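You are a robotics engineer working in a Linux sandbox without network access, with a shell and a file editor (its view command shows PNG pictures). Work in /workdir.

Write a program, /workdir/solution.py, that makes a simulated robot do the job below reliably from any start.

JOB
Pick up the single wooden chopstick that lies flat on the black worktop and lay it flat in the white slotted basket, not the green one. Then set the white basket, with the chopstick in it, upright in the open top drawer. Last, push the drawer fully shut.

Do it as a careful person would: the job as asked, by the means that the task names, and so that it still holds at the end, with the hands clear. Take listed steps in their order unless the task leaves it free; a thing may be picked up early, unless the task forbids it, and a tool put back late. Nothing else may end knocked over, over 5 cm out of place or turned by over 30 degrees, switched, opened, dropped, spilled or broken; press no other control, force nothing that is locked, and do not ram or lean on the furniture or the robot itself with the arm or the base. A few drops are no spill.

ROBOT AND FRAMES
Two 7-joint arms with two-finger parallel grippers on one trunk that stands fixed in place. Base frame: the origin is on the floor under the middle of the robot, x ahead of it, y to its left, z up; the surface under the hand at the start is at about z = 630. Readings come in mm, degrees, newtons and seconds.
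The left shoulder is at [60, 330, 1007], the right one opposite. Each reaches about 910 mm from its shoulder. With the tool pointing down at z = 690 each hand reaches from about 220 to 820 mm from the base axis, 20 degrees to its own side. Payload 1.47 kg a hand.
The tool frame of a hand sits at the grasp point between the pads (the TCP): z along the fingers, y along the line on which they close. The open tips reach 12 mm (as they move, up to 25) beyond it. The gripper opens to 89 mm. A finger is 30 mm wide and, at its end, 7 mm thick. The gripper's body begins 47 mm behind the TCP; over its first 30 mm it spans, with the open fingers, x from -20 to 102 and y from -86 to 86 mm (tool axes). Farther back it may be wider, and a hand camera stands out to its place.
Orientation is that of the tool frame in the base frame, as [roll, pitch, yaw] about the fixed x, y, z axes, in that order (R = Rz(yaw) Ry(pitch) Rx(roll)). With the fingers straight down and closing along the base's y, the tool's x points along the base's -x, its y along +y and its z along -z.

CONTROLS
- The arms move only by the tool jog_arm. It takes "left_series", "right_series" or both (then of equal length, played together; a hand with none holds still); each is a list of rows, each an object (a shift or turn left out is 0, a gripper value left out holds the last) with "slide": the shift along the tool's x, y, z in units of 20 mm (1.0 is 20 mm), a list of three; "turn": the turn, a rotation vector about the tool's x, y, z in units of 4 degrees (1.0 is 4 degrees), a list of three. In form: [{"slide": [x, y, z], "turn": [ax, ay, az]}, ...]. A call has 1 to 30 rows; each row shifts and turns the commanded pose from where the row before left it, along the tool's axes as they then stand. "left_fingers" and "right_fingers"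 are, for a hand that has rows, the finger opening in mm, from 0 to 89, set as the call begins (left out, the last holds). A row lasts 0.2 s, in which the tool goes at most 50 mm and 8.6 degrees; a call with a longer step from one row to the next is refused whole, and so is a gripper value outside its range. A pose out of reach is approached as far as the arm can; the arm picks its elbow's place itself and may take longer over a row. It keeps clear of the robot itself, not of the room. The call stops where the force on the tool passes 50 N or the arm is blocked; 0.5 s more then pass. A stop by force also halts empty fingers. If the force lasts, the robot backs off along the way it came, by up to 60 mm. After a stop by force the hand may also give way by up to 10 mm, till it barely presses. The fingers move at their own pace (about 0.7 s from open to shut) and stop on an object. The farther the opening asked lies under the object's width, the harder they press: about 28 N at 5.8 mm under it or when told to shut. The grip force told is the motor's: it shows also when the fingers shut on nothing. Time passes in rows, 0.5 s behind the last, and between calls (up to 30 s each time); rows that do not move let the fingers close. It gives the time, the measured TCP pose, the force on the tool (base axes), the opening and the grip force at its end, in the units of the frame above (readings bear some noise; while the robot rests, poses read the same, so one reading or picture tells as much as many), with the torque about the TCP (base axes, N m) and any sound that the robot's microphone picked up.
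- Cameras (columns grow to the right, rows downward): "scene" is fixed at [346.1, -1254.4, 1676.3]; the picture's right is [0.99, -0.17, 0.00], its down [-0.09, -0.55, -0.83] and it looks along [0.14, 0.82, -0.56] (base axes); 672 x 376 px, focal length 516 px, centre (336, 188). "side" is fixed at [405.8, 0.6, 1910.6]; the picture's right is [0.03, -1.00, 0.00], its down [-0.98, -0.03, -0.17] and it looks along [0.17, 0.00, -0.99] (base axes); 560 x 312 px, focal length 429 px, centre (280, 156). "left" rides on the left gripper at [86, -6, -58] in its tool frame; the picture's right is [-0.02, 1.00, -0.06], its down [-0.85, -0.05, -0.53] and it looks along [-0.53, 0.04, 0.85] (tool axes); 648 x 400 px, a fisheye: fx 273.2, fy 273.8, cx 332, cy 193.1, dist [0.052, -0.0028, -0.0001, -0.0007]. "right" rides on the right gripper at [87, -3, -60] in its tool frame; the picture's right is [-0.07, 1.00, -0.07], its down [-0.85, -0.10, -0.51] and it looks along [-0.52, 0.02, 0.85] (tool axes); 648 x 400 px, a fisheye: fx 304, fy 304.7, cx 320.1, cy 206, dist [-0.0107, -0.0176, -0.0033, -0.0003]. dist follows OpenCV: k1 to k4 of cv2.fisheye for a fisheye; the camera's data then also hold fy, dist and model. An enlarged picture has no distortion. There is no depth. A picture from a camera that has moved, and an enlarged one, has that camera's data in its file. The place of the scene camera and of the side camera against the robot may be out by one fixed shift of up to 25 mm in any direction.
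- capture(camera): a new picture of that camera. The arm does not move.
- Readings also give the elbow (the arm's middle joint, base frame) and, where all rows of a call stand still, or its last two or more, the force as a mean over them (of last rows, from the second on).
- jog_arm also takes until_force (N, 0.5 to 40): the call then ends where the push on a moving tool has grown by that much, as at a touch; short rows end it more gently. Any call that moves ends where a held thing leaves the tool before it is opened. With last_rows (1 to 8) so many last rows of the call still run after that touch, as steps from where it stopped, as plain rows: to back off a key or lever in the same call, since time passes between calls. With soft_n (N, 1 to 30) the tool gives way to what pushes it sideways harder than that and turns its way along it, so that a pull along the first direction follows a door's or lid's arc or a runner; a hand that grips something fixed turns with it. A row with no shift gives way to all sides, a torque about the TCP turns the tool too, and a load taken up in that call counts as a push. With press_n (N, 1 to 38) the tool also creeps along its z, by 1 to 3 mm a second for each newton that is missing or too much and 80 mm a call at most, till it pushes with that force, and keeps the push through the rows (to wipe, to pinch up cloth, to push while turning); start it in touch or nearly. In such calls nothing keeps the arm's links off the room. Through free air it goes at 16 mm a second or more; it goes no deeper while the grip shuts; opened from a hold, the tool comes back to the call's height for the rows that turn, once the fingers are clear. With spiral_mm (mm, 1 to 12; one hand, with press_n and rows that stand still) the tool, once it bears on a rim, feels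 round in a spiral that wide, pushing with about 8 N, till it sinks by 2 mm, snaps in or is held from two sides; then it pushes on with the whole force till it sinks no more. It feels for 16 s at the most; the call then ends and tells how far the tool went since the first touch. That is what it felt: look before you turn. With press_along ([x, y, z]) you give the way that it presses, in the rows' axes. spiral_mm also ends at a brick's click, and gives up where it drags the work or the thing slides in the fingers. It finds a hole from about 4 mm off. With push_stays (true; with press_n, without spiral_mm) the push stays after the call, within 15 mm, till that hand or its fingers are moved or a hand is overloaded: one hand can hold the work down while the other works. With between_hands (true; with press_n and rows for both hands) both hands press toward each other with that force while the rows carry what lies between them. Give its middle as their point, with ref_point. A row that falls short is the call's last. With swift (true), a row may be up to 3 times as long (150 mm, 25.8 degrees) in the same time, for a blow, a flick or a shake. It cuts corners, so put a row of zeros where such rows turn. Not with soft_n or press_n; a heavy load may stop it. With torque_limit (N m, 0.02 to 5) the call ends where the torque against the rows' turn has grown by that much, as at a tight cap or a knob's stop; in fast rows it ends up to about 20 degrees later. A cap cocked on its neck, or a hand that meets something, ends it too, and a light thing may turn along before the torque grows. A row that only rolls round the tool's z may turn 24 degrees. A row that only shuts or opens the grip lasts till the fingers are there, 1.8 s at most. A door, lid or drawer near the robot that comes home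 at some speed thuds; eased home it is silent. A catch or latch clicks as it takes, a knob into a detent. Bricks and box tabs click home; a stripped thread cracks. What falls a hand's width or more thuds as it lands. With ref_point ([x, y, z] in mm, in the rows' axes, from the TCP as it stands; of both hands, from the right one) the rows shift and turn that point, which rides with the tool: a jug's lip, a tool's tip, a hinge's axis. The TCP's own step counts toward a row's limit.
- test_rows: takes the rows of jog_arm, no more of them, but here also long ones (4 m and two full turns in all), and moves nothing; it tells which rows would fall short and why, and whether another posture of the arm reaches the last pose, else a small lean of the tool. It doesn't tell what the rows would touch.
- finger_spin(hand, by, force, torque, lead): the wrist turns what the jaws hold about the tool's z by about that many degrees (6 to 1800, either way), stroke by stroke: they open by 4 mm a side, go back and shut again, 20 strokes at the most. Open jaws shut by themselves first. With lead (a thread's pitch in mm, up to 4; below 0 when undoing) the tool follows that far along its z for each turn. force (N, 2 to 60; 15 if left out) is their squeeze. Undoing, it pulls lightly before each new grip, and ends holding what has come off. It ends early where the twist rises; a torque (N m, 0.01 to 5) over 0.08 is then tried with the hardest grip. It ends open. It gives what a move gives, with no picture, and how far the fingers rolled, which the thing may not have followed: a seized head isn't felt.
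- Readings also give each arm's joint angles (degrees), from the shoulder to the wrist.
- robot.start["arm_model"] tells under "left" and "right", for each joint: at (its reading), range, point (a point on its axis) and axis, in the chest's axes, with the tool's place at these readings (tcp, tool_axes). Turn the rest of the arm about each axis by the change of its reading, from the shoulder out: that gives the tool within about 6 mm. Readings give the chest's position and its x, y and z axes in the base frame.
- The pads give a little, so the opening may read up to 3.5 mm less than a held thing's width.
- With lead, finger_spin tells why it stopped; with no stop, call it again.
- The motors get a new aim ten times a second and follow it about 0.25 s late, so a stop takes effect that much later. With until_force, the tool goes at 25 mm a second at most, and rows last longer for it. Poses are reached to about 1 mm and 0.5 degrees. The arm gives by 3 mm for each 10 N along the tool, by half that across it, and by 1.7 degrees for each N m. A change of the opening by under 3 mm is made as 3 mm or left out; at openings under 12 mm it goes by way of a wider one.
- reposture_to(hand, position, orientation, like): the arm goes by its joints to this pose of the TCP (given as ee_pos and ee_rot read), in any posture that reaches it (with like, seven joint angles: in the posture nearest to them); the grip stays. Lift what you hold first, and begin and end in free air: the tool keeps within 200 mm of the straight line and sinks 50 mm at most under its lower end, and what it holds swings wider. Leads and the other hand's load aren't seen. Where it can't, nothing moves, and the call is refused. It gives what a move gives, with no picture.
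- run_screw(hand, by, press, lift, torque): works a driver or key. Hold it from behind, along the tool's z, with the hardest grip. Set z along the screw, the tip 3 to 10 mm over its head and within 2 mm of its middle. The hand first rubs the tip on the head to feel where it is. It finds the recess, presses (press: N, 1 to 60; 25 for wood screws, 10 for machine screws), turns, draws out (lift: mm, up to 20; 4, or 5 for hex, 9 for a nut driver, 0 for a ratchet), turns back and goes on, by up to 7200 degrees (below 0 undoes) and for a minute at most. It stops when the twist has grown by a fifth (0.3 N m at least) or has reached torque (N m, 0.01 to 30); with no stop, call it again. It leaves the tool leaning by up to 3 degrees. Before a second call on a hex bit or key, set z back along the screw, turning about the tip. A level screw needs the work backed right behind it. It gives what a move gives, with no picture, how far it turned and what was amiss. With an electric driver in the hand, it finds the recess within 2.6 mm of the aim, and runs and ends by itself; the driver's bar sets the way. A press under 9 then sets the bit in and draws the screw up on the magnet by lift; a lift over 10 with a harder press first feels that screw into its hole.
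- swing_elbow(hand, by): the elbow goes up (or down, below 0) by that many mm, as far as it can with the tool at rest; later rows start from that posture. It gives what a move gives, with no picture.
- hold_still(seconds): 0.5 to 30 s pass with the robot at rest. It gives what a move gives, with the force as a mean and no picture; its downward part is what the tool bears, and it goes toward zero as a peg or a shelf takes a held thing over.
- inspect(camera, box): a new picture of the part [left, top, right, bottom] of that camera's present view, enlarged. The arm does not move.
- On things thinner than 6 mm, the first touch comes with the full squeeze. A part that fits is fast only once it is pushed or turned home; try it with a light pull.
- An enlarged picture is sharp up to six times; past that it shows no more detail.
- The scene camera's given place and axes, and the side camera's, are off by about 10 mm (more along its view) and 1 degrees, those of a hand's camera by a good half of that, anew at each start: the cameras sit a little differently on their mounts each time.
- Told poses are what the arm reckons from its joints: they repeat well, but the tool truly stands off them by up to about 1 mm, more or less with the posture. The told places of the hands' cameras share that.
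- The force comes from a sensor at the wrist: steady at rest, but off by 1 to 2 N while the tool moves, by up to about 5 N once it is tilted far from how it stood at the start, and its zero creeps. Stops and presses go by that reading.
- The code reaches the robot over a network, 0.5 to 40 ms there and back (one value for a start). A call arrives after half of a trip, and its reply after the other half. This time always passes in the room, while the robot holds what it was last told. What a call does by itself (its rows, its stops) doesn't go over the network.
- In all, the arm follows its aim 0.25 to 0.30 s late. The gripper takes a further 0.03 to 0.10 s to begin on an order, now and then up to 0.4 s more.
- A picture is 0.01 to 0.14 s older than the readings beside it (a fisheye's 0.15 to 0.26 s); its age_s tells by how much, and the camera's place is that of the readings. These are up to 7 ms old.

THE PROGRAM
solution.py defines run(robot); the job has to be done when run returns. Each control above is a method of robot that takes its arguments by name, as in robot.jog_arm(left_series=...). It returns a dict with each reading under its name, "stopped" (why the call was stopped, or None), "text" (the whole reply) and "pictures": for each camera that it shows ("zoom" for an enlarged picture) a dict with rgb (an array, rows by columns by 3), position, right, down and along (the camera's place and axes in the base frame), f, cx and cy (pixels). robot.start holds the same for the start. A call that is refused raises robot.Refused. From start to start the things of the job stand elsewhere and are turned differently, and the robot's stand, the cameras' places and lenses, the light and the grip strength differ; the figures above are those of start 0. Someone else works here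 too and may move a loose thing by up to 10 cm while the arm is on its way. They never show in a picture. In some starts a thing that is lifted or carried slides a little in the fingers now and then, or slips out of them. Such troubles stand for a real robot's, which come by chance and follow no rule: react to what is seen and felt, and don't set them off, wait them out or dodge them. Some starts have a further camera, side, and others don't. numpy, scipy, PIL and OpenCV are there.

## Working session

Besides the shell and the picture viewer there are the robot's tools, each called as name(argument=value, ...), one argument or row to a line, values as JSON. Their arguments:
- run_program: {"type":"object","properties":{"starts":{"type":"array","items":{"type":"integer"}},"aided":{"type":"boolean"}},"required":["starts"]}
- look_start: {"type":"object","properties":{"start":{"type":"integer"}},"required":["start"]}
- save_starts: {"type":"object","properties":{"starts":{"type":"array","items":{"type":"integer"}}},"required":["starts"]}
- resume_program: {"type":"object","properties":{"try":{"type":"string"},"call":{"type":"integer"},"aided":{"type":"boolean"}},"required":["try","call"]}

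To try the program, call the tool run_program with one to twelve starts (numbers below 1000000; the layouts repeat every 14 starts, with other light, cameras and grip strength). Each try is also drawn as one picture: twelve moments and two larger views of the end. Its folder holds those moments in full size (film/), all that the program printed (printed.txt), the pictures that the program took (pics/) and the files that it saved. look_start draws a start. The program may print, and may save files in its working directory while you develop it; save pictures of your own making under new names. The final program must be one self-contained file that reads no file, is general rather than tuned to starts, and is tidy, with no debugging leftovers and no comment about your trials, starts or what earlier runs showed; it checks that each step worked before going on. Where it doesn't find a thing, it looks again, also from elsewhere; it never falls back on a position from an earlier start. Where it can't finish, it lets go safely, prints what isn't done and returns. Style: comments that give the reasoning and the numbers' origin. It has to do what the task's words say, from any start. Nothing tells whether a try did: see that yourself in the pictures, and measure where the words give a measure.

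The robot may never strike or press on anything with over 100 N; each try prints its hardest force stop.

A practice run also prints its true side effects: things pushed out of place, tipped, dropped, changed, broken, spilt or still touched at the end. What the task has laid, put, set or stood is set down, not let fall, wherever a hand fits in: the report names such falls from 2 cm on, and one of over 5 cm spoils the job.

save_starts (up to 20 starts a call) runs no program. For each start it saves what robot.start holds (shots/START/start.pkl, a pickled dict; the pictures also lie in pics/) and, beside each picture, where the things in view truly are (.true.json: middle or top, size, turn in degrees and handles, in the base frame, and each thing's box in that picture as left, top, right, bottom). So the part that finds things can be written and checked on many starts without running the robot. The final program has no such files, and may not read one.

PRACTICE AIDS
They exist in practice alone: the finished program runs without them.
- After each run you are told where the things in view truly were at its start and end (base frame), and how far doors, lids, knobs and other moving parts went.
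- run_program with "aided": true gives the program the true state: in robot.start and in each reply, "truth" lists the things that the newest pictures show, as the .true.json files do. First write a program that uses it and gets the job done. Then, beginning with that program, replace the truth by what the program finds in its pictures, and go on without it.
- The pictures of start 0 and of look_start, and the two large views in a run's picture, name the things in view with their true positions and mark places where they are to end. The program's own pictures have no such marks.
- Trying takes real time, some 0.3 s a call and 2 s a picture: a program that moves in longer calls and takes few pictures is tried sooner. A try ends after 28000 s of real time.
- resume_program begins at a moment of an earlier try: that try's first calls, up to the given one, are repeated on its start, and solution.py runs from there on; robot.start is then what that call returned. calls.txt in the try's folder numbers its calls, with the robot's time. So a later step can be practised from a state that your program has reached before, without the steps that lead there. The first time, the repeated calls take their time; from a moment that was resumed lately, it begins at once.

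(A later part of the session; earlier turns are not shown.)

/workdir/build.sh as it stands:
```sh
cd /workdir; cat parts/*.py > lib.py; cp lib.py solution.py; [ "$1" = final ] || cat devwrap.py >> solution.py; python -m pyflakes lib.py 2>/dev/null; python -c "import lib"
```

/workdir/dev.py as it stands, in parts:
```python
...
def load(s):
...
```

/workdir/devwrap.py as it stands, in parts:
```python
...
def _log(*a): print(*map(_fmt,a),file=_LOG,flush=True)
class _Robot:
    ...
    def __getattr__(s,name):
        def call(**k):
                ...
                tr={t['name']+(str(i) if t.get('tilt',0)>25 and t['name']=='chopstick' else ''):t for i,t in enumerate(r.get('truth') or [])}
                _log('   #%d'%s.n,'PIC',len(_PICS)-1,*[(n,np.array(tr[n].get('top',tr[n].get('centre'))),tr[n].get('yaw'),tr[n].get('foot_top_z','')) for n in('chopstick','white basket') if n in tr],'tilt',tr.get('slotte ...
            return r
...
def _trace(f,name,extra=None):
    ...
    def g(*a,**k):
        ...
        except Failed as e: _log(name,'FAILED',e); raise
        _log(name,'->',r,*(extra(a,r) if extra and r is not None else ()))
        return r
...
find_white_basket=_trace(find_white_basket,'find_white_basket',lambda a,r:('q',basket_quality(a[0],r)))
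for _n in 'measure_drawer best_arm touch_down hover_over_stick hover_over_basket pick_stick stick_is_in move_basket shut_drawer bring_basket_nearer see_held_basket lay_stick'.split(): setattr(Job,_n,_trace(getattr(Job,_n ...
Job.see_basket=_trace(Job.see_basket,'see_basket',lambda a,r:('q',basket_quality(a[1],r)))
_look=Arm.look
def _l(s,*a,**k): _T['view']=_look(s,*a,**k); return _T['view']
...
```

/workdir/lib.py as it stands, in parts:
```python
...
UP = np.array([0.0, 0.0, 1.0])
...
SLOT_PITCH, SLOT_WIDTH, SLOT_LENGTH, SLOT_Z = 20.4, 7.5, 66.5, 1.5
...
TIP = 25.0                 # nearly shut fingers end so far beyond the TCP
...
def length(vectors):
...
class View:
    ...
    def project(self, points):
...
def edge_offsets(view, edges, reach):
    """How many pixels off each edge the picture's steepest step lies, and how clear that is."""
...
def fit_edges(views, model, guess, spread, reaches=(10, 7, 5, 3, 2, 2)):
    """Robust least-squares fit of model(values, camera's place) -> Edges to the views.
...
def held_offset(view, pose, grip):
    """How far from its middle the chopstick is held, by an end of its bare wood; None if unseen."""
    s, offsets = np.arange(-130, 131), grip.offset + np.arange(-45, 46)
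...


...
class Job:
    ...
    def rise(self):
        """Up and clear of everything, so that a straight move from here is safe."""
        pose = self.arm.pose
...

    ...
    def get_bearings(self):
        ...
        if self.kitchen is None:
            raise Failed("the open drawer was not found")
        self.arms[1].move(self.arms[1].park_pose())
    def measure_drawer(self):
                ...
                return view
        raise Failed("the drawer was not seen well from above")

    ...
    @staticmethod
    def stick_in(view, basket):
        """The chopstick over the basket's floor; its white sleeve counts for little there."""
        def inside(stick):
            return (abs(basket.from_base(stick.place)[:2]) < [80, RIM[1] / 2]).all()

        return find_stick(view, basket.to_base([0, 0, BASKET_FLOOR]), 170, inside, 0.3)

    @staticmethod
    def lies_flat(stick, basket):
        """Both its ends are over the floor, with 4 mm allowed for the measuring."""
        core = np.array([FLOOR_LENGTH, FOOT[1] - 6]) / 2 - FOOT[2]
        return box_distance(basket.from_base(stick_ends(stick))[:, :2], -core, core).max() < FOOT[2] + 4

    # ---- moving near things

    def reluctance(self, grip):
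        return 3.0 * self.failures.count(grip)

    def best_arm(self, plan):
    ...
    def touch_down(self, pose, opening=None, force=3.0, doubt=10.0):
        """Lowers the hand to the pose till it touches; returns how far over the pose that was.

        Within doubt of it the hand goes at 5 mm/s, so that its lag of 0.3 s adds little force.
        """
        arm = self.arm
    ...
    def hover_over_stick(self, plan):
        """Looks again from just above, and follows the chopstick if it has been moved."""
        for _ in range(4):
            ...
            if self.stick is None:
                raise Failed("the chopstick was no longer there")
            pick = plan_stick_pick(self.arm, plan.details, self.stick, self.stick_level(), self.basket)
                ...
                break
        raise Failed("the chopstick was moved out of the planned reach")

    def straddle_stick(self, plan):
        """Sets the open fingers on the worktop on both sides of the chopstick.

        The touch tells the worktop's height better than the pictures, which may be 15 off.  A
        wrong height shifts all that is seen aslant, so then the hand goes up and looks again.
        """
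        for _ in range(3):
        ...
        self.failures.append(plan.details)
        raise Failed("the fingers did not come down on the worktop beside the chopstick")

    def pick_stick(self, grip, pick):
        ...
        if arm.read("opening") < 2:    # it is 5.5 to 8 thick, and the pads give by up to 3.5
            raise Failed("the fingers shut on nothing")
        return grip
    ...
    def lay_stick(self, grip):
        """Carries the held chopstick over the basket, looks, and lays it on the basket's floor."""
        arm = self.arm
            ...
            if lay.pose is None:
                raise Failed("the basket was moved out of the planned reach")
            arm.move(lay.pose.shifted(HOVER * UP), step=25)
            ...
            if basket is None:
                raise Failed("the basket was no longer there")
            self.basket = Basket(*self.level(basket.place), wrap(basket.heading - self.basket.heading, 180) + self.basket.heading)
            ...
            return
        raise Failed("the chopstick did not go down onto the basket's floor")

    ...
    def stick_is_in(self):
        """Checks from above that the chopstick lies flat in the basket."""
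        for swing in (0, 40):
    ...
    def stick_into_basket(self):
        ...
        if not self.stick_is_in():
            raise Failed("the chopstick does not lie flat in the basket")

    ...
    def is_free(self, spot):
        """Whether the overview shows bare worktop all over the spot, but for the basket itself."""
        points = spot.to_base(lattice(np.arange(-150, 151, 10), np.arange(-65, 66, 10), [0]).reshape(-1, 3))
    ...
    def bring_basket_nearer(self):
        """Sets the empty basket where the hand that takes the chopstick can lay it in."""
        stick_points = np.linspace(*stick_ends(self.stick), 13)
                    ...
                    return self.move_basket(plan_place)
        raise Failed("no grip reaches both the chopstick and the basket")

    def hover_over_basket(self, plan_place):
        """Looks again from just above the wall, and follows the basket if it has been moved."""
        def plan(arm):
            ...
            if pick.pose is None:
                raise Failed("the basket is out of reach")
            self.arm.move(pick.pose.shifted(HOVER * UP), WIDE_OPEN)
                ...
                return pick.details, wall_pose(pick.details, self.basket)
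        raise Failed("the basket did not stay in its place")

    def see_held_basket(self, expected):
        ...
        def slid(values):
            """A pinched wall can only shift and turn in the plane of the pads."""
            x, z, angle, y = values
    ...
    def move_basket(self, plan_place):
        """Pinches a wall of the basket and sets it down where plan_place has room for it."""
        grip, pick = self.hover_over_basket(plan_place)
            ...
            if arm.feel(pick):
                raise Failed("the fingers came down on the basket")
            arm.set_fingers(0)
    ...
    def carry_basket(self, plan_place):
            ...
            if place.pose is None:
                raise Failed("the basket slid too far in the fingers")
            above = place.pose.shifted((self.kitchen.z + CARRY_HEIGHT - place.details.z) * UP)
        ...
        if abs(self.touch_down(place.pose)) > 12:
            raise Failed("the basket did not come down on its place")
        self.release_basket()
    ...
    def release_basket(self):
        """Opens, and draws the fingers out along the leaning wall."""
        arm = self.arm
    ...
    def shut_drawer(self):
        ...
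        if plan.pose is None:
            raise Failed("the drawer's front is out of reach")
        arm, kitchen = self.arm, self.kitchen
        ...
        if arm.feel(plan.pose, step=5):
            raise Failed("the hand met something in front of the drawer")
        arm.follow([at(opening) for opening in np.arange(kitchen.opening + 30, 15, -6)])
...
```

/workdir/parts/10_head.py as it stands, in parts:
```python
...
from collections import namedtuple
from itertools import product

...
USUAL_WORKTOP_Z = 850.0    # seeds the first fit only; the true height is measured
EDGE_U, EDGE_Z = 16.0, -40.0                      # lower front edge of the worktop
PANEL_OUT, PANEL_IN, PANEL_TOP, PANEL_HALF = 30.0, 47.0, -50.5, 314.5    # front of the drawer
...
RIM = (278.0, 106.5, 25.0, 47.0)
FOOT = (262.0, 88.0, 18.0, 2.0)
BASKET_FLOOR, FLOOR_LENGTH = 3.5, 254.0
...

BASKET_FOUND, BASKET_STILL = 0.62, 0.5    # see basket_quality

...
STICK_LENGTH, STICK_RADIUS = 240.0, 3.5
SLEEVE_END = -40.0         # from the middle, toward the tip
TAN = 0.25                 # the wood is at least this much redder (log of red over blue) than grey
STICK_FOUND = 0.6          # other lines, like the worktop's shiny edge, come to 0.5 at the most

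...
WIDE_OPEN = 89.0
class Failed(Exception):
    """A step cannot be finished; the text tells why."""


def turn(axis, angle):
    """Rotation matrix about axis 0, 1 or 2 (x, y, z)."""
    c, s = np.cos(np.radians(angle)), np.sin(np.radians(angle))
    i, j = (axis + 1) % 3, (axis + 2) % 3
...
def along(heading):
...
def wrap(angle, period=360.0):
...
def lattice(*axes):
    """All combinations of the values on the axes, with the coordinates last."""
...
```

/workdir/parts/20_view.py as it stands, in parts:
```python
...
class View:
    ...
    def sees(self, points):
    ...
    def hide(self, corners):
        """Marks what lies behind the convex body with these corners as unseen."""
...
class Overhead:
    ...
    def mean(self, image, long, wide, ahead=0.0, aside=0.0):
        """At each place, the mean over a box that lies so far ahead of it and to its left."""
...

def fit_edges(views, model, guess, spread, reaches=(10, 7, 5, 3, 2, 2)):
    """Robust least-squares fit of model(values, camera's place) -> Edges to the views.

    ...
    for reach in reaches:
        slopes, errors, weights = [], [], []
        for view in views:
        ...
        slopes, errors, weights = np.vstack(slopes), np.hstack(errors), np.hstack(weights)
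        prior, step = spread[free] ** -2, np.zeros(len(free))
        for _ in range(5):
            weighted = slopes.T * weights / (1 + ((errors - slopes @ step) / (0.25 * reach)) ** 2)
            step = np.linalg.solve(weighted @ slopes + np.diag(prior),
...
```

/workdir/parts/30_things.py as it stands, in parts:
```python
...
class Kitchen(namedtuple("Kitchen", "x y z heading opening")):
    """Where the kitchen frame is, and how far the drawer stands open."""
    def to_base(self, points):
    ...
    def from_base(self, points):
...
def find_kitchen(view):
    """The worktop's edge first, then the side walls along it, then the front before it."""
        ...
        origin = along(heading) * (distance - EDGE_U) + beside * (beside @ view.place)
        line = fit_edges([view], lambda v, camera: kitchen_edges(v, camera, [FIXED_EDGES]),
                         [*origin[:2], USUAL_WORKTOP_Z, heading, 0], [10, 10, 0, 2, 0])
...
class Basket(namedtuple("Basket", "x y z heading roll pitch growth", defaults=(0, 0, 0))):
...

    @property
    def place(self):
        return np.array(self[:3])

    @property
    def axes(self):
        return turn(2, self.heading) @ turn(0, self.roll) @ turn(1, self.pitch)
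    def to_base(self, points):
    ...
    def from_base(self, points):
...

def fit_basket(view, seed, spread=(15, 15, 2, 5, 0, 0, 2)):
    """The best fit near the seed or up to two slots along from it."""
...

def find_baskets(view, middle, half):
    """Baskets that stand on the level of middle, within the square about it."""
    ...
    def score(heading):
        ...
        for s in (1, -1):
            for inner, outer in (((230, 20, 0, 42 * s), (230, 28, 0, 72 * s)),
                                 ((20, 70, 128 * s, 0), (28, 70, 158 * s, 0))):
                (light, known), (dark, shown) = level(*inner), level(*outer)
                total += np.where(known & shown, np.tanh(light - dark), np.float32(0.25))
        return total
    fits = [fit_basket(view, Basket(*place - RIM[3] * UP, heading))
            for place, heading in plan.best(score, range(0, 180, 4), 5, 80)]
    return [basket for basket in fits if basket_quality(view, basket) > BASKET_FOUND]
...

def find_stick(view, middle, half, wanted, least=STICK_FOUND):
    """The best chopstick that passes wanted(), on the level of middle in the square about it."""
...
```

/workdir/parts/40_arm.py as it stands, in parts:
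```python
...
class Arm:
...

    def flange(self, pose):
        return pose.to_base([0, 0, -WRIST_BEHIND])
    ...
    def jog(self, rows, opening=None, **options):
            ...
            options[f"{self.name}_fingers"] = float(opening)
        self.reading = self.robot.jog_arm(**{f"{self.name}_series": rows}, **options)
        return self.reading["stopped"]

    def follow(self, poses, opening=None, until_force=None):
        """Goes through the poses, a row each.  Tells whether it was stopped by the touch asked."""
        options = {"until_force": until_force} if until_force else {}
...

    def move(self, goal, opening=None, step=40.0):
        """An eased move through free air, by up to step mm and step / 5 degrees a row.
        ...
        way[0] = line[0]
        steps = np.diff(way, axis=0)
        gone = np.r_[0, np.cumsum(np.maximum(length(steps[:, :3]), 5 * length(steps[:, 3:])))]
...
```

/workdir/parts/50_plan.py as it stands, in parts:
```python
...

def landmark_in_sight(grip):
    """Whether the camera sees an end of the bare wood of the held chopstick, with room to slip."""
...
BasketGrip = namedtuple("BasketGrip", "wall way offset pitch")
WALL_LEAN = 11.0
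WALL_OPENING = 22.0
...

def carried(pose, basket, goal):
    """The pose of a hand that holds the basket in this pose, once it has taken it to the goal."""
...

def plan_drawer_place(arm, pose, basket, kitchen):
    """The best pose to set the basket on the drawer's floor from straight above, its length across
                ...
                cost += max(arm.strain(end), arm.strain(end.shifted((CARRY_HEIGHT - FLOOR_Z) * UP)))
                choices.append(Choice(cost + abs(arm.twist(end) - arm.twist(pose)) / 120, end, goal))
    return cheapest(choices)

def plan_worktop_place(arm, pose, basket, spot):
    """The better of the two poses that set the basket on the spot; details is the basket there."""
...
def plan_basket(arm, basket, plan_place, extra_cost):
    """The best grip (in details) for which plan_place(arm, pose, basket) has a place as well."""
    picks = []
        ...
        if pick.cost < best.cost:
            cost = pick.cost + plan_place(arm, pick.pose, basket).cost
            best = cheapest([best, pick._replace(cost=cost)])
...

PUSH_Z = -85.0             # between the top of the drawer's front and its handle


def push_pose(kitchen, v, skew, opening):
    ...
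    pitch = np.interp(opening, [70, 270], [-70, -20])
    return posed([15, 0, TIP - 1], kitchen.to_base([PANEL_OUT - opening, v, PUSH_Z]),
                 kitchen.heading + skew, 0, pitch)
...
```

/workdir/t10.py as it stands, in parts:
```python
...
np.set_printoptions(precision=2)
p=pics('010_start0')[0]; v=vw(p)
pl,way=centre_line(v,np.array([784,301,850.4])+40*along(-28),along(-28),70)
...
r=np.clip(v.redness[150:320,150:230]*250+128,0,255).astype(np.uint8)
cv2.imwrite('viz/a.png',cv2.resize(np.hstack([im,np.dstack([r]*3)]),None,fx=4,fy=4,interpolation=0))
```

```bash
cd /workdir; cat > t12.py <<'E'
from rl import *
np.set_printoptions(precision=2)
ims=[]
for n in ('009','010_start0','010_start2','010_start3','012_start9'):
    p=pics(n)[-1]; v=vw(p); B=tbasket(p); f=fit_basket(v,B); s=Job.stick_in(v,f)
    print(n,B.from_base(f.place),basket_shares(v,f),'%.2f'%basket_quality(v,f),s and (round(s.quality,2),f.from_base(stick_ends(s))[:,:2].ravel(),Job.lies_flat(s,f)), find_white_basket(v,B.place+[20,30,0],300) is not None)
    c=v.project(B.place[None])[0].astype(int); im=cv2.copyMakeBorder(p['pic']['rgb'][...,::-1],130,130,130,130,0)[c[1]:c[1]+260,c[0]:c[0]+260]; ims.append(im)
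cv2.imwrite('viz/a.png',np.hstack(ims))
# residuals of rim in close views
res={}
for n in ('009','010_start0','010_start2','010_start3','012_start9','012_start6'):
  for p in pics(n):
    B=tbasket(p); v=vw(p)
    if not B or B.z<700 or length(v.place-B.place)>300: continue
    f=Basket(*fit_edges([v],basket_edges,B,(5,5,3,2,3,3,0),(10,7,5,4,3,3)))
    E=basket_edges(f,v.place); e,c,u,px,nr=edge_offsets(v,E,6)
    scale=((v.project(E.points+E.bright)-px)*nr).sum(1); up=((v.project(E.points+UP)-px)*nr).sum(1)
    for i in range(len(RIM_POINTS)):
        if u[i] and c[i]>.7: res.setdefault(tuple(abs(RIM_POINTS[i,:2]).round()),[]).append((e[i],-scale[i],up[i]))
for k in sorted(res):
    a=np.array(res[k]); w=np.ones(len(a))
    for _ in range(5): x=np.linalg.lstsq(a[:,1:]*w[:,None],a[:,0]*w,rcond=None)[0]; w=1/np.sqrt(1+(a[:,0]-a[:,1:]@x)**2)
    print(np.array(k),len(a),'out,up',x)
E
python t12.py
```

```text
009 [-1.56  4.85  0.14] [0.78 0.76 0.56 0.42] 0.70 (np.float64(0.78), array([-123.3 ,  -35.12,  115.07,  -36.99]), np.True_) False
010_start0 [0.79 1.06 0.13] [0.8  0.82 0.72 0.63] 0.78 (np.float64(0.9), array([-116.26,  -37.06,  122.44,  -32.8 ]), np.True_) False
010_start2 [0.28 2.56 0.14] [0.72 0.79 0.61 0.59] 0.71 (np.float64(0.88), array([ 121.78,    0.55, -116.78,   -4.34]), np.True_) False
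010_start3 [-2.76 -1.02  0.18] [0.83 0.82 0.62 0.62] 0.76 (np.float64(0.84), array([ 117.09,   34.83, -121.24,   35.19]), np.True_) False
012_start9 [-3.05 -0.87  0.13] [0.83 0.71 0.64 0.85] 0.79 (np.float64(0.88), array([ 121.72,   34.73, -117.02,   37.39]), np.True_) False
[ 7. 53.] 99 out,up [ 0.32 -0.84]
[20. 53.] 97 out,up [ 0.28 -0.72]
[34. 53.] 95 out,up [ 0.26 -0.73]
[47. 53.] 101 out,up [ 0.22 -0.65]
[60. 53.] 92 out,up [0.1  0.06]
[74. 53.] 92 out,up [ 0.12 -0.43]
[87. 53.] 82 out,up [ 0.01 -0.25]
[101.  53.] 64 out,up [ 0.04 -0.2 ]
[114.  53.] 53 out,up [ 0.16 -0.44]
[118.  53.] 52 out,up [ 0.14 -0.6 ]
[125.  51.] 48 out,up [ 0.6 -1. ]
[132.  46.] 44 out,up [ 0.76 -0.95]
[136.  40.] 38 out,up [ 0.55 -0.82]
[139.   6.] 39 out,up [ 0.63 -0.84]
[139.  17.] 38 out,up [ 0.58 -0.79]
[139.  28.] 38 out,up [ 0.56 -0.84]
[139.  32.] 40 out,up [ 0.33 -0.71]
```

View /workdir/viz/a.png

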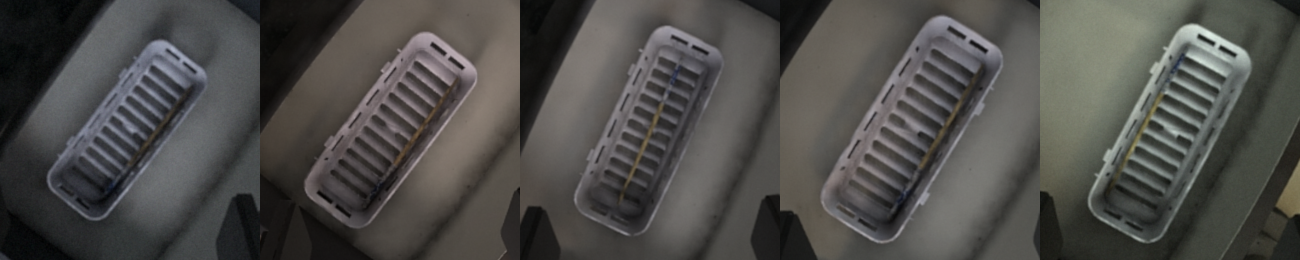

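```bash
cd /workdir; cat > parts/60_job.py <<'E'
# ---------------------------------------------------------------------------- the job

HOVER = 70.0               # fingertips so high over the worktop clear the baskets' rims by 20
ATTEMPTS = 10


def has_moved(before, after):
    return (length((after.place - before.place)[:2]) > 12
            or abs(wrap(after.heading - before.heading, 180)) > 6)


def held_offset(view, pose, grip):
    """How far from its middle the chopstick is held, by an end of its bare wood; None if unseen."""
    s, offsets = np.arange(-130, 131), grip.offset + np.arange(-45, 46)
    way, beside = turn(2, pose.heading).T[:2]
    pinch = pose.to_base(pinch_point(grip.pitch))
    on_stick = grip.way * (s + offsets[:, None])
    bare = (on_stick > SLEEVE_END) & (on_stick <= STICK_LENGTH / 2)
    best = (0.0, None)
    for aside in (0, -2, 2):
        wood = stick_evidence(view, pinch + aside * beside, way, s[-1])[0] * (s > 18)
        match = np.where(bare, wood, -wood).sum(1)
        fitting = offsets[match > match.max() - 1]
        if np.ptp(fitting) < 5 and match.max() > max(best[0], 0.7 * abs(wood).sum()):
            best = (match.max(), fitting.mean())
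    return best[1]


class Job:
    def __init__(self, robot):
        self.robot = robot
        self.arms = [Arm(robot, "left"), Arm(robot, "right")]
        self.arm = self.arms[0]    # one arm works, the other is parked
        self.kitchen = self.basket = self.stick = self.overview = None
        self.height_doubt = 22.0   # till the worktop has been touched
        self.failures = []         # grips that did not work; the next plan prefers others
        self.drawer_place = None   # where the basket is bound for, once it has left for the drawer
        self.steps_done = 0

    def go_on(self):
        """Does what is left of the job; after a mishap it begins by looking at how things are."""
        if self.kitchen is None:
            self.get_bearings()
        if self.steps_done < 2 and not self.basket_is_stowed():
            self.steps_done = 0
            self.survey()
            if not (lies_flat(self.stick, self.basket) and self.stick_is_in()):
                self.stick_into_basket()
            self.steps_done = 1
            self.basket_into_drawer()
        self.steps_done = 2
        self.shut_drawer()
        self.steps_done = 3

    # ---- moving

    def lift(self, height, step=12.0):
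        if height > 0:
            self.arm.move(self.arm.pose.shifted(height * UP), step=step)

    def rise(self):
        """Up and clear of everything, so that a straight move from here is safe."""
        lack = self.kitchen.z + 130 - tip_height(self.arm.pose, self.arm.read("opening"))
        if lack > 5:
            self.lift(lack, 20)

    def touch_down(self, pose, opening=None, force=3.0, doubt=10.0):
        """Lowers the hand to the pose till it touches; returns how far over the pose that was.

        Within doubt of it the hand goes at 5 mm/s, so that its lag of 0.3 s adds little force.
        """
        arm = self.arm
        for height, step in ((doubt + 15, 5), (doubt, 5), (-doubt, 1)):
            goal = arm.in_reach(pose.shifted(height * UP))
            if goal.place[2] < arm.pose.place[2] and arm.feel(goal, force, step, opening):
                break
        return arm.pose.place[2] - pose.place[2]

    def reluctance(self, grip):
        return 1.5 * self.failures.count(grip)

    def best_arm(self, plan):
        """Puts the arm with the better plan(arm) to work; changing arms counts as a cost of 6."""
        choice = plan(self.arm)
        other = self.arms[self.arm is self.arms[0]]
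        if choice.cost > 6 and plan(other).cost < choice.cost - 6:
            self.rise()
            self.arm.move(self.arm.park_pose())
            self.arm = other
            return plan(other)
        return choice

    # ---- looking

    def look_at(self, target, distance, swing=0.0):
        """A picture from above with the empty hand; the first ones refine the camera's place."""
        arm = self.arm
        self.rise()
        pose = arm.look_pose(target, distance, swing)
        pose = resting(pose, WIDE_OPEN, max(tip_height(pose, WIDE_OPEN), self.kitchen.z + HOVER))
        arm.move(pose, WIDE_OPEN)
        return arm.look(calibrate=len(arm.finger_pictures) < 3)

    def first_views(self):
        pictures = self.robot.start["pictures"]
        for arm in self.arms[::-1]:
            if arm.reading is self.robot.start:
                yield arm.view_of(pictures[arm.name])
        for arm in self.arms[::-1]:
            arm.move(arm.park_pose())
        for arm, bearing in product(self.arms[::-1], (0, 35, -35)):
            target = arm.shoulder * [1, 1, 0] + 420 * along(bearing) + USUAL_WORKTOP_Z * UP
            arm.move(arm.look_pose(target, 420))
            view = arm.look(calibrate=True)
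            arm.move(arm.park_pose())
            yield view

    def get_bearings(self):
        kitchen = next(filter(None, map(find_kitchen, self.first_views())), None)
        if kitchen is None:
            raise Hopeless("the open drawer was not found")
        self.arms[1].move(self.arms[1].park_pose())
        self.kitchen = kitchen

    def measure_drawer(self):
        """The kitchen from over the drawer, at the height that the fingers have felt."""
        kitchen = self.kitchen
        for swing, v in ((0, 60), (30, 0), (-30, 120)):
            view = self.look_at(kitchen.to_base([-kitchen.opening / 2, v, PANEL_TOP]), 370, swing)
            found = find_kitchen(view)
            if found and length(np.subtract(found[:3], kitchen[:3])) < 80:
                self.kitchen = Kitchen(*fit_edges(view, kitchen_edges, found._replace(z=kitchen.z),
                                                  [10, 10, 0, 1, 10], (7, 5, 3, 2, 2)))
                return
        raise Failed("the drawer was not seen well from above")

    def on_worktop(self, stick):
        return EDGE_U + 15 < self.kitchen.from_base(stick.place)[0] < 600

    def survey(self):
        """Finds the two things along the worktop, from one place after another till it has them."""
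        basket = stick = None
        for v, swing in ((480, 0), (720, 0), (230, 0), (400, 35), (600, -35), (0, 0), (950, 0)):
            target = self.kitchen.to_base([150, v, 0])
            view = self.look_at(target, 400, swing)
            if basket is None:
                basket, self.overview = find_white_basket(view, target, 480), view
            if stick is None:
                stick = find_stick(view, target, 480, self.on_worktop, STICK_GLIMPSED)
                if stick and stick.quality < STICK_FOUND:
                    target = np.r_[stick.place[:2], self.kitchen.z]
                    view = self.look_at(target, 300)
                    stick = find_stick(view, target, 300, self.on_worktop, STICK_FOUND)
            if basket and stick is None:
                stick = stick_in(view, basket)
            if basket and stick:
                self.basket, self.stick = basket, stick
                return
        raise Hopeless(f"the {'chopstick' if basket else 'white basket'} was not found")

    def see_basket(self, view):
        """Finds the basket anew in a close view: where it was, or up to 10 cm off."""
        seed = Basket(*self.basket[:2], self.kitchen.z, self.basket.heading)
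        basket = fit_basket(view, seed)
        least = BASKET_FOUND if has_moved(seed, basket) else BASKET_EXPECTED
        if basket_quality(view, basket) < least:
            basket = find_white_basket(view, seed.place, 300)
        if basket:
            heading = seed.heading + wrap(basket.heading - seed.heading, 180)
            self.basket = basket._replace(z=seed.z, heading=heading)
        return basket is not None

    def stick_is_in(self):
        """Checks from above that the chopstick lies flat in the basket."""
        for swing in (0, 40):
            view = self.look_at(self.basket.place, 270, swing)
            stick = self.see_basket(view) and stick_in(view, self.basket)
            if stick:
                self.stick = stick
                return lies_flat(stick, self.basket)
        return False

    def basket_is_stowed(self):
        """Checks from above that the basket stands in the drawer, with the chopstick in it."""
        if self.drawer_place is None:
            return False
        place, basket = self.drawer_place, None
        for aside, swing in ((0, 0), (50, 30), (-50, -30)):
            view = self.look_at(place.to_base([0, aside, 0]), 400, swing)
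            fits = [fit_basket(view, place)]
            if basket_quality(view, fits[0]) < BASKET_EXPECTED:
                fits = find_baskets(view, place.place, 340)
            for basket in fits:
                if stick_in(view, basket):
                    return True
        if basket:
            raise Hopeless("the basket stands in the drawer, but the chopstick is not seen in it")
        self.drawer_place = None
        return False

    # ---- the chopstick

    def stick_level(self):
        inside = abs(self.basket.from_base(self.stick.place)[:2]) < np.array(FOOT[:2]) / 2
        return self.kitchen.z + BASKET_FLOOR * inside.all()

    def plan_stick(self, arm):
        return plan_stick(arm, self.stick, self.stick_level(), self.basket, self.reluctance)

    def stick_into_basket(self):
        plan = self.best_arm(self.plan_stick)
        if plan.pose is None:
            self.bring_basket_nearer()
            self.survey()
            plan = self.best_arm(self.plan_stick)
        grip, pick = self.straddle_stick(plan)
        try:
            self.pinch_stick(pick)
            self.lift(HOVER)
            self.lay_stick(self.see_held_stick(grip)[1])
        except Failed:
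            self.failures.append(grip)
            self.put_stick_back(pick.pose)
            raise
        if not self.stick_is_in():
            raise Failed("the chopstick does not lie flat in the basket")

    def hover_over_stick(self, plan):
        """Looks again from just above, and follows the chopstick if it has been moved."""
        arm = self.arm
        for _ in range(4):
            if plan.pose is None:
                break
            arm.move(plan.pose.shifted(HOVER * UP), WIDE_OPEN)
            before = self.stick
            stick = find_stick(arm.look(), np.r_[before.place[:2], self.stick_level()], 240,
                               self.on_worktop, STICK_GLIMPSED)
            if stick is None:
                raise Failed("the chopstick was no longer there")
            self.stick = stick
            pick = plan_stick_pick(arm, plan.details, stick, self.stick_level(), self.basket)
            if pick.pose and not has_moved(before, stick) and not has_moved(plan.pose, pick.pose):
                return plan.details, pick
            plan = self.plan_stick(arm)
        raise Failed("the chopstick was moved out of the planned reach")

    def straddle_stick(self, plan):
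        """Sets the open fingers on the worktop on both sides of the chopstick.

        The touch tells the worktop's height better than the pictures, which may be 15 off.  A
        wrong height shifts all that is seen aslant, so then the hand goes up and looks again.
        """
        for _ in range(3):
            grip, pick = self.hover_over_stick(plan)
            early = self.touch_down(pick.pose, pick.details, doubt=self.height_doubt)
            if abs(early) > self.height_doubt - 1:
                break
            self.kitchen, self.height_doubt = self.kitchen._replace(z=self.kitchen.z + early), 10.0
            self.basket = self.basket._replace(z=self.kitchen.z)
            if abs(early) < 4:
                return grip, pick
            self.lift(HOVER)
            plan = Choice(0, pick.pose.shifted(early * UP), grip)
        self.failures.append(grip)
        raise Failed("the fingers did not come down on the worktop beside the chopstick")

    def pinch_stick(self, pick):
        """Shuts the fingers while they bear on the worktop, so that they cannot ride over it."""
        arm, opening = self.arm, pick.details
        if opening > 25 or abs(pick.pose.roll) > 1:
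            # Shutting changes the tips' height here, so they feel for the worktop once more.
            level = tip_height(arm.pose, opening)
            self.lift(level + 1 - tip_height(arm.pose, 16))
            arm.set_fingers(16)
            self.touch_down(resting(arm.pose, 16, level))
        arm.follow([arm.pose.shifted(-1.2 * UP)])    # the arm gives by this much under 3 N
        arm.set_fingers(0)
        if not arm.holds:
            raise Failed("the fingers shut on nothing")

    def see_held_stick(self, grip):
        """A view past the held chopstick, and the grip as it is now; it may have slid."""
        view, pose = self.arm.look(), self.arm.pose
        if not self.arm.holds:
            raise Failed("the chopstick slipped out of the fingers")
        offset = held_offset(view, pose, grip)
        if offset is not None:
            grip = grip._replace(offset=offset)
        ticks = np.linspace(-0.5, 0.5, 8) * STICK_LENGTH - grip.offset
        for piece in zip(ticks, ticks[1:]):    # in pieces, as the fisheye bends it
            corners = lattice(piece, [-6, 6], [0]).reshape(-1, 3) @ turn(2, pose.heading).T
            view.hide(pose.to_base(pinch_point(grip.pitch)) + corners)
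        return view, grip

    def lay_stick(self, grip):
        """Carries the held chopstick over the basket, looks, and lays it on the basket's floor."""
        arm = self.arm
        for _ in range(6):
            lay = plan_stick_lay(arm, grip, self.basket).pose
            if lay is None:
                raise Failed("the basket was moved out of the planned reach")
            arm.move(lay.shifted(HOVER * UP), step=25, about=stick_middle(grip))
            view, grip = self.see_held_stick(grip)
            if not self.see_basket(view):
                self.lift(120)
                if not self.see_basket(self.see_held_stick(grip)[0]):
                    raise Failed("the basket was no longer there")
            aim = plan_stick_lay(arm, grip, self.basket).pose
            if aim is None or has_moved(lay, aim):
                continue
            arm.move(aim.shifted(HOVER * UP), step=12)
            early = self.touch_down(aim, force=5.0)
            before, grip = grip, self.see_held_stick(grip)[1]
            # The floor is 3.5 over the worktop, and 7 longer than the chopstick at each end.
            if -3 < early < 7 and abs(grip.offset - before.offset) < 7:
                self.lift(1.5 + abs(aim.roll) / 10)    # room for the lower finger to open
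                arm.set_fingers(LAY_OPENING)
                self.lift(HOVER)
                return
            self.lift(HOVER - early)
        raise Failed("the chopstick did not go down onto the basket's floor")

    def put_stick_back(self, pose):
        """Lays the chopstick, if the hand still has it, where it was taken from."""
        arm = self.arm
        if arm.holds:
            self.lift(pose.place[2] + HOVER - arm.pose.place[2])
            arm.move(pose.shifted(HOVER * UP), step=25)
            self.touch_down(pose)
            self.lift(1.5)
            arm.set_fingers(LAY_OPENING)

    # ---- the basket

    def basket_into_drawer(self):
        def plan_place(arm, pose, basket):
            return plan_drawer_place(arm, pose, basket, self.kitchen)

        self.measure_drawer()
        self.move_basket(plan_place)
        if not self.basket_is_stowed():
            raise Failed("the basket was not seen in the drawer")

    def is_free(self, spot):
        """Whether the overview shows bare worktop all over the spot, but for the basket itself."""
        view = self.overview
        points = spot.to_base(lattice(range(-150, 151, 10), range(-65, 66, 10), [0]).reshape(-1, 3))
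        others = (abs(self.basket.from_base(points)[:, :2]) > np.array(RIM[:2]) / 2 + 35).any(1)
        worktop = self.kitchen.to_base(lattice(range(50, 150, 10), range(0, 900, 10), [0])[:, :, 0])
        dark = np.median(view.at(view.log, worktop)[view.sees(worktop)])
        light = view.at(view.log, points)[others & view.sees(points)]
        return (light > dark + 0.7).sum() < 6    # twice as bright; the 6 lets a glint pass

    def bring_basket_nearer(self):
        """Sets the empty basket where the hand that takes the chopstick can lay it in."""
        def plan_place(arm, pose, basket):
            return plan_worktop_place(arm, pose, basket, spot)

        stick_points, half = np.linspace(*stick_ends(self.stick), 13), np.array(RIM[:2]) / 2
        spots = [Basket(*self.kitchen.to_base([u, v, 0]), self.kitchen.heading + heading)
                 for u, heading in ((90, 90), (170, 0)) for v in range(100, 901, 30)]
        for spot in sorted(spots, key=lambda spot: length(spot.place - self.basket.place)):
            apart = box_distance(spot.from_base(stick_points)[:, :2], -half, half).min()
            if (apart > 45 and self.is_free(spot)
                    and any(plan_stick(arm, self.stick, self.kitchen.z, spot, self.reluctance).pose
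                            for arm in self.arms)
                    and any(plan_basket(arm, self.basket, plan_place, self.reluctance).pose
                            for arm in self.arms)):
                self.move_basket(plan_place)
                return
        raise Failed("no grip reaches both the chopstick and the basket")

    def hover_over_basket(self, plan_place):
        """Looks again from just above the wall, and follows the basket if it has been moved."""
        for _ in range(4):
            before = self.basket
            pick = self.best_arm(lambda arm: plan_basket(arm, before, plan_place, self.reluctance))
            if pick.pose is None:
                raise Failed("the basket is out of reach")
            self.arm.move(pick.pose.shifted(HOVER * UP), WIDE_OPEN)
            if not self.see_basket(self.arm.look()):
                self.failures.append(pick.details)
                raise Failed("the basket was no longer there")
            if not has_moved(before, self.basket):
                return pick.details, wall_pose(pick.details, self.basket)
        raise Failed("the basket did not stay in its place")

    def move_basket(self, plan_place):
        """Pinches a wall of the basket and sets it down where plan_place has room for it."""
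        grip, pick = self.hover_over_basket(plan_place)
        arm = self.arm
        try:
            arm.move(pick.shifted(45 * UP), WALL_OPENING, step=12)
            if arm.feel(pick):
                raise Failed("the fingers came down on the basket")
            arm.set_fingers(0)
            if not arm.holds:
                raise Failed("the fingers missed the basket's wall")
            self.carry_basket(plan_place)
        except Failed:
            self.failures.append(grip)
            self.put_basket_back(pick)
            raise

    def see_held_basket(self, hold):
        """The hold as it is now: the basket may have slid or tilted in the fingers."""
        view, pose = self.arm.look(), self.arm.pose
        if not self.arm.holds:
            raise Failed("the basket slipped out of the fingers")

        def slid(values):
            """A pinched wall can only shift and turn in the plane of the pads."""
            x, z, angle, y = values
            return hold.basket_at(pose_from(pose.to_base([x, y, z]), pose.axes @ turn(1, angle)))

        fits = [slid(fit_edges(view, lambda values, camera: basket_edges(slid(values), camera),
                               seed, [8, 8, 6, 1], (24, 16, 10, 7, 5, 3, 3)))
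                for seed in product((0, -10, 10), (0, 10), (0, -8, 8), [0])]
        basket = max(fits, key=lambda fit: basket_quality(view, fit))
        return Hold(pose, basket) if basket_quality(view, basket) > BASKET_EXPECTED else hold

    def carry_basket(self, plan_place):
        """Lifts the pinched basket, takes it to its place, keeping it level, and sets it down."""
        arm, kitchen = self.arm, self.kitchen
        hold = Hold(arm.pose, self.basket)
        self.lift(CARRY_HEIGHT, 8)
        hold = self.see_held_basket(hold)
        goal = plan_place(arm, *hold).details
        if goal is None:
            raise Failed("the basket slid too far in the fingers")
        if goal.z < kitchen.z + PANEL_TOP:
            self.drawer_place = goal
        # It is drawn to the worktop's front before it turns: the other things stand behind it.
        u, v, _ = kitchen.from_base(self.basket.place)
        drawn = Basket(*kitchen.to_base([min(u, 120), v, CARRY_HEIGHT]), self.basket.heading)
        for stop in (drawn, goal._replace(z=drawn.z)):
            arm.move(hold.pose_for(stop), step=20, about=hold.pose.from_base(hold.basket.place))
        for z in (drawn.z, goal.z + CARRY_HEIGHT):
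            if z < drawn.z - 5 and arm.feel(hold.pose_for(goal._replace(z=z)), step=5):
                raise Failed("the basket met something on its way down")
            hold = self.see_held_basket(hold)
            arm.move(hold.pose_for(goal._replace(z=z)), step=8)
        # 6 N are enough to level a basket that has tilted in the fingers since.
        if not -14 < self.touch_down(hold.pose_for(goal), force=6.0, doubt=15.0) < 15:
            raise Failed("the basket did not come down on its place")
        self.release_basket()

    def release_basket(self):
        """Opens, and draws the fingers out along the leaning wall."""
        arm = self.arm
        arm.set_fingers(WALL_OPENING - 4)
        arm.move(arm.pose._replace(place=arm.pose.to_base([0, 0, -35])), step=8)

    def put_basket_back(self, pose):
        """Sets the basket, if the hand still has it, where it was taken from."""
        arm = self.arm
        if arm.holds:
            self.lift(pose.place[2] + CARRY_HEIGHT - arm.pose.place[2])
            arm.move(pose.shifted(CARRY_HEIGHT * UP), step=20)
            self.touch_down(pose, force=6.0)
            self.release_basket()

    # ---- the drawer

    def shut_drawer(self):
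        """Pushes on the drawer's front with the shut fingers till it stands at its shut place."""
        plan = self.best_arm(lambda arm: plan_push(arm, self.kitchen))
        if plan.pose is None:
            raise Hopeless("the drawer's front is out of reach")
        arm, kitchen = self.arm, self.kitchen

        def at(opening):
            return push_pose(kitchen, *plan.details, opening)

        self.rise()
        arm.move(plan.pose.shifted((HOVER - PUSH_Z) * UP), 0)
        if arm.feel(plan.pose, force=5.0, step=5):
            raise Failed("the hand met something in front of the drawer")
        # A drawer takes up to 35 N.  It is eased home, and pressed harder only if it is not yet.
        stuck = arm.follow([at(o) for o in np.arange(kitchen.opening + 30, 15, -5)], until_force=40)
        for force in (12, 25, 40):
            touched = stuck or arm.feel(at(-25), force, step=1)
            gap = PANEL_OUT - kitchen.from_base(arm.pose.to_base(PUSH_POINT))[0]
            if gap < 4:
                break
        arm.follow([at(opening) for opening in np.arange(gap + 6, gap + 70, 6)])
        if gap > 8 or not touched:
            raise Failed(f"the drawer stopped {gap:.0f} mm from shut")
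        self.rise()


STEPS = ("the chopstick does not lie in the white basket", "the basket is not in the drawer",
         "the drawer is not shut")


def run(robot):
    job = Job(robot)
    for _ in range(ATTEMPTS):
        try:
            job.go_on()
            print("Done: the chopstick is in the white basket, and that is in the shut drawer.")
            return
        except Failed as trouble:
            print(f"Trouble: {trouble}.")
            if isinstance(trouble, Hopeless):
                break
    # The steps have already set down what they held; the hand only has to come clear.
    with suppress(Failed):
        if job.kitchen:
            job.rise()
    print(f"Not done: {'; '.join(STEPS[job.steps_done:])}.")
E
python - <<'E'
import re
p='parts/10_head.py'; s=open(p).read()
s=s.replace("from itertools","from contextlib import suppress\nfrom itertools")
s=s.replace("BASKET_FOUND, BASKET_STILL = 0.62, 0.5 ","BASKET_FOUND, BASKET_EXPECTED = 0.66, 0.52 ")
s=s.replace("STICK_FOUND = 0.6          # other lines, like the worktop's shiny edge, come to 0.5 at the most","STICK_FOUND = 0.72         # share of it borne out; other lines come to 0.55 at the most\nSTICK_GLIMPSED = 0.4       # enough where it is expected, but partly out of sight")
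s=s.replace('''tells why."""
''','''tells why."""


class Hopeless(Failed):
    """Trying again would not help."""
''')
open(p,'w').write(s)
p='parts/20_view.py'; s=open(p).read()
s=s.replace("def fit_edges(views,","def fit_edges(view,").replace("-> Edges to the views.","-> Edges to the view.")
a=s.index("        slopes, errors, weights = [], [], []"); b=s.index("        prior, step =")
s=s[:a]+'''        errors, clarity, _, pixels, normals = edge_offsets(view, model(values, view.place), reach)
        nudged = [model(values + 0.01 * np.eye(len(values))[i], view.place).points for i in free]
        slopes = ((view.project(np.array(nudged)) - pixels) * normals).sum(2).T / 0.01
'''+s[b:]
s=s.replace("weighted = slopes.T * weights / (1 + ((errors - slopes @ step) / (0.25 * reach)) ** 2)","weighted = slopes.T * clarity ** 2 / (1 + (4 * (errors - slopes @ step) / reach) ** 2)")
open(p,'w').write(s)
p='parts/30_things.py'; s=open(p).read()
s=s.replace("fit_edges([view],","fit_edges(view,").replace("wanted, least=STICK_FOUND)","wanted, least)")
s=s.rstrip()+'''


def stick_in(view, basket):
    """The chopstick, if it is seen over the basket's floor."""
    def inside(stick):
        return (abs(basket.from_base(stick.place)[:2]) < [80, RIM[1] / 2]).all()

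    return find_stick(view, basket.to_base([0, 0, BASKET_FLOOR]), 170, inside, STICK_GLIMPSED)


def lies_flat(stick, basket):
    """Whether both its ends are over the basket's floor, with 5 mm allowed for the measuring."""
    core = np.array([FLOOR_LENGTH, FOOT[1] - 6]) / 2 - FOOT[2]
    return box_distance(basket.from_base(stick_ends(stick))[:, :2], -core, core).max() < FOOT[2] + 5


'''
s=s.replace('''            for inner, outer in (((230, 20, 0, 42 * s), (230, 28, 0, 72 * s)),
                                 ((20, 70, 128 * s, 0), (28, 70, 158 * s, 0))):''','''            for inner, outer in (((230, 4, 0, 50 * s), (230, 12, 0, 63 * s)),
                                 ((4, 60, 136 * s, 0), (12, 60, 149 * s, 0))):''')
s=s.replace("np.tanh(light - dark), np.float32(0.25)","np.tanh(2 * (light - dark)), np.float32(0.15)").replace("range(0, 180, 4), 5, 80","range(0, 180, 2), 5, 80")
open(p,'w').write(s)
p='parts/40_arm.py'; s=open(p).read()
s=s.replace('''        self.reading = self.robot.jog_arm(**{f"{self.name}_series": rows}, **options)
''','''        try:
            self.reading = self.robot.jog_arm(**{f"{self.name}_series": rows}, **options)
        except self.robot.Refused as refusal:
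            raise Failed(f"a move of the {self.name} arm was refused: {refusal}") from refusal
''')
s=s.replace('''    def flange(self''','''    @property
    def holds(self):
        """The basket's wall reads 2.7 thick, the chopstick 5 to 8, and nothing reads 0."""
        return 1.2 < self.read("opening") < 11

    def flange(self''')
a=s.index("    def move(self"); b=s.index("        steps = np.diff")
s=s[:a]+'''    def move(self, goal, opening=None, step=40.0, about=(0, 0, 0)):
        """An eased move through free air, by up to step mm and step / 5 degrees a row.

        The point about (tool frame) goes straight, but for bending round what is out of reach.
        """
        ends = (self.pose, self.unwound(self.pose, goal))
        line = np.linspace(*(np.r_[pose.to_base(about), pose[1:]] for pose in ends), 40)[1:]
        poses = [ends[0], *(self.in_reach(posed(about, w[:3], *w[3:])) for w in line)]
        way = np.array([np.r_[pose.place, pose[1:]] for pose in poses])
'''+s[b:]
open(p,'w').write(s)
p='parts/50_plan.py'; s=open(p).read()
s=s.replace("WALL_LEAN = 11.0","WALL_LEAN = 8.3")
s=s.replace('''def landmark_in_sight''','''def stick_middle(grip):
    """Where the held chopstick's middle is in the tool frame."""
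    return pinch_point(grip.pitch) - grip.offset * turn(1, grip.pitch)[:, 0]


def landmark_in_sight''')
a=s.index("def carried("); b=s.index("def plan_drawer_place")
s=s[:a]+'''class Hold(namedtuple("Hold", "pose basket")):
    """A pose of the hand, and where the basket that it holds is then."""

    def pose_for(self, goal):
        spin = goal.axes @ self.basket.axes.T
        return pose_from(goal.place + spin @ (self.pose.place - self.basket.place),
                         spin @ self.pose.axes)

    def basket_at(self, pose):
        axes = pose.axes @ self.pose.axes.T @ self.basket.axes
        return Basket(*pose.to_base(self.pose.from_base(self.basket.place)),
                      *Rotation.from_matrix(axes).as_euler("ZXY", degrees=True), self.basket.growth)


'''+s[b:]
s=s.replace("carried(pose, basket, ","hold.pose_for(").replace("(arm, pose, basket, kitchen)","(arm, hold, kitchen)").replace("(arm, pose, basket, spot)","(arm, hold, spot)").replace("arm.twist(end) - arm.twist(pose)","arm.twist(end) - arm.twist(hold.pose)").replace("plan_place(arm, pose, basket)","plan_place(arm, hold)").replace("plan_place(arm, pick.pose, basket)","plan_place(arm, Hold(pick.pose, basket))")
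open(p,'w').write(s)
p='parts/60_job.py'; s=open(p).read()
s=s.replace("(arm, pose, basket","(arm, hold").replace("plan_place(arm, *hold)","plan_place(arm, hold)")
open(p,'w').write(s)
p='devwrap.py'; s=open(p).read()
a=s.index("for _n in 'measure_drawer"); b=s.index("_look=Arm.look")
s=s[:a]+'''for _n in 'measure_drawer best_arm touch_down hover_over_stick hover_over_basket pinch_stick stick_is_in basket_is_stowed shut_drawer bring_basket_nearer see_held_basket see_basket go_on'.split():
    _x={'measure_drawer':lambda a,r:(a[0].kitchen,),'pinch_stick':lambda a,r:(a[0].kitchen.z,a[0].arm.read('opening')),'see_basket':lambda a,r:(a[0].basket,'q',basket_quality(a[1],a[0].basket)),
        'see_held_basket':lambda a,r:('exp',a[1].basket_at(a[0].arm.pose),'got',r.basket_at(a[0].arm.pose),'q',basket_quality(_T['view'],r.basket_at(a[0].arm.pose)))}.get(_n)
    setattr(Job,_n,_trace(getattr(Job,_n),_n,_x))
'''+s[b:]
s=s.replace("_log(name,'->',r,*(extra(a,r) if extra and r is not None else ()))","_log(name,'->','' if isinstance(r,Hold) else r,*(extra(a,r) if extra and (r is not None or name[:4]!='find') else ()))")
s=s.replace("*[(n,np.array(tr[n].get('top',tr[n].get('centre'))),tr[n].get('yaw'),tr[n].get('foot_top_z','')) for n in('chopstick','white basket') if n in tr],'tilt',tr.get('slotted basket',{}).get('tilt'))","*[(n,np.array(tr[n].get('top',tr[n].get('centre'))),tr[n].get('yaw'),tr[n].get('foot_top_z','')) for n in('chopstick','white basket') if n in tr],'tilt',[t.get('tilt') for t in r.get('truth') or [] if t['name']=='slotted basket'])")
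open(p,'w').write(s)
E
sed -i 's/fit_edges(\[v\],/fit_edges(v,/; s/Job\.stick_in/stick_in/; s/Job\.lies_flat/lies_flat/' t*.py
sh build.sh; python - <<'E'
from rl import *
import tv
g=StickGrip(-30,1,50); P=Pose(np.zeros(3),20,0,-30); print(P.to_base(stick_middle(g))-P.to_base(pinch_point(-30)), -50*along(20))
def items():
    for d in sorted(glob.glob('runs/004_*')):
        s=int(d.split('start')[1]); st,th=tv.load(s); T=tv.ktrue(th); S=pickle.load(open(d+'/probe.pkl','rb')); t=th['white basket']
        yield d[5:],tv.mk(S['survey']['pic'],S['survey']['r'],'left',tv.CAL[s,'left']),Basket(*t['top'][:2],T.z,t['yaw'])
    for d in sorted(glob.glob('runs/0*/pics.pkl')):
        for i,p in enumerate(pickle.load(open(d,'rb'))):
            B=tbasket(p)
            if B and p['r']['left_opening']>4: yield d[5:-9]+':%d'%i,vw(p),B
n=0; qs=[]; t=time.time()
for name,v,B in items():
    vis=v.sees(B.to_base(RIM_POINTS)).mean()
    if vis<0.4: continue
    f=find_white_basket(v,B.place+[50,-40,0],340); n+=1
    if not f or length((f.place-B.place)[:2])>8: print(name,'vis %.1f'%vis,'d %.0f'%length(v.place-B.place),f and (B.from_base(f.place),basket_quality(v,f)),'%.2f'%basket_quality(v,fit_basket(v,B)))
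    else: qs.append(basket_quality(v,f))
print(n,np.percentile(qs,[0,10,50,90])*100,(time.time()-t)/n)
E
```

```text
[-47.  -17.1  -0. ] [-47.  -17.1  -0. ]
004_start11 vis 0.8 d 592 (array([ 6.3, 11. ,  0.8]), np.float64(0.7717258755353994)) 0.76
004_start6 vis 0.6 d 804 None 0.78
010_start0:6 vis 0.5 d 165 (array([40.2,  0.2,  0.5]), np.float64(0.671152518978606)) 0.80
010_start2:9 vis 1.0 d 408 None 0.71
012_start9:4 vis 0.6 d 177 (array([-43. ,  -0.1,   0.4]), np.float64(0.6933247200689062)) 0.85
012_start9:6 vis 0.5 d 540 None 0.82
59 [67.7 74.6 84.5 87.7] 0.600234124620082
```

```bash
cd /workdir; python - <<'E'
p='parts/30_things.py'; s=open(p).read()
a=s.index("def fit_basket"); b=s.index("def find_baskets")
s=s[:a]+'''def fit_basket(view, seed):
    """The best fit of an upright basket near the seed or up to five slots along from it."""
    def from_seeds(basket, shifts, reaches):
        fits = [Basket(*fit_edges(view, basket_edges, [*basket.to_base([x, 0, 0]), *basket[3:]],
                                  (15, 15, 2, 5, 0, 0, 2), reaches)) for x in shifts]
        return max(fits, key=lambda fit: basket_quality(view, fit))

    rough = from_seeds(seed, (0, -7, 7), (14, 10, 7, 5, 3, 2))
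    return from_seeds(rough._replace(z=seed.z, growth=seed.growth),
                      np.arange(-5, 6) * SLOT_PITCH, (5, 4, 3, 2, 2))


'''+s[b:]
open(p,'w').write(s)
p='parts/50_plan.py'; s=open(p).read()
s=s.replace("posed([15, 0, TIP - 1],","posed(PUSH_POINT,").replace("its handle\n","its handle\nPUSH_POINT = (15, 0, TIP - 1)    # the edge of the fingertips that leads\n")
open(p,'w').write(s)
E
sh build.sh
```

```text
(no output)
```

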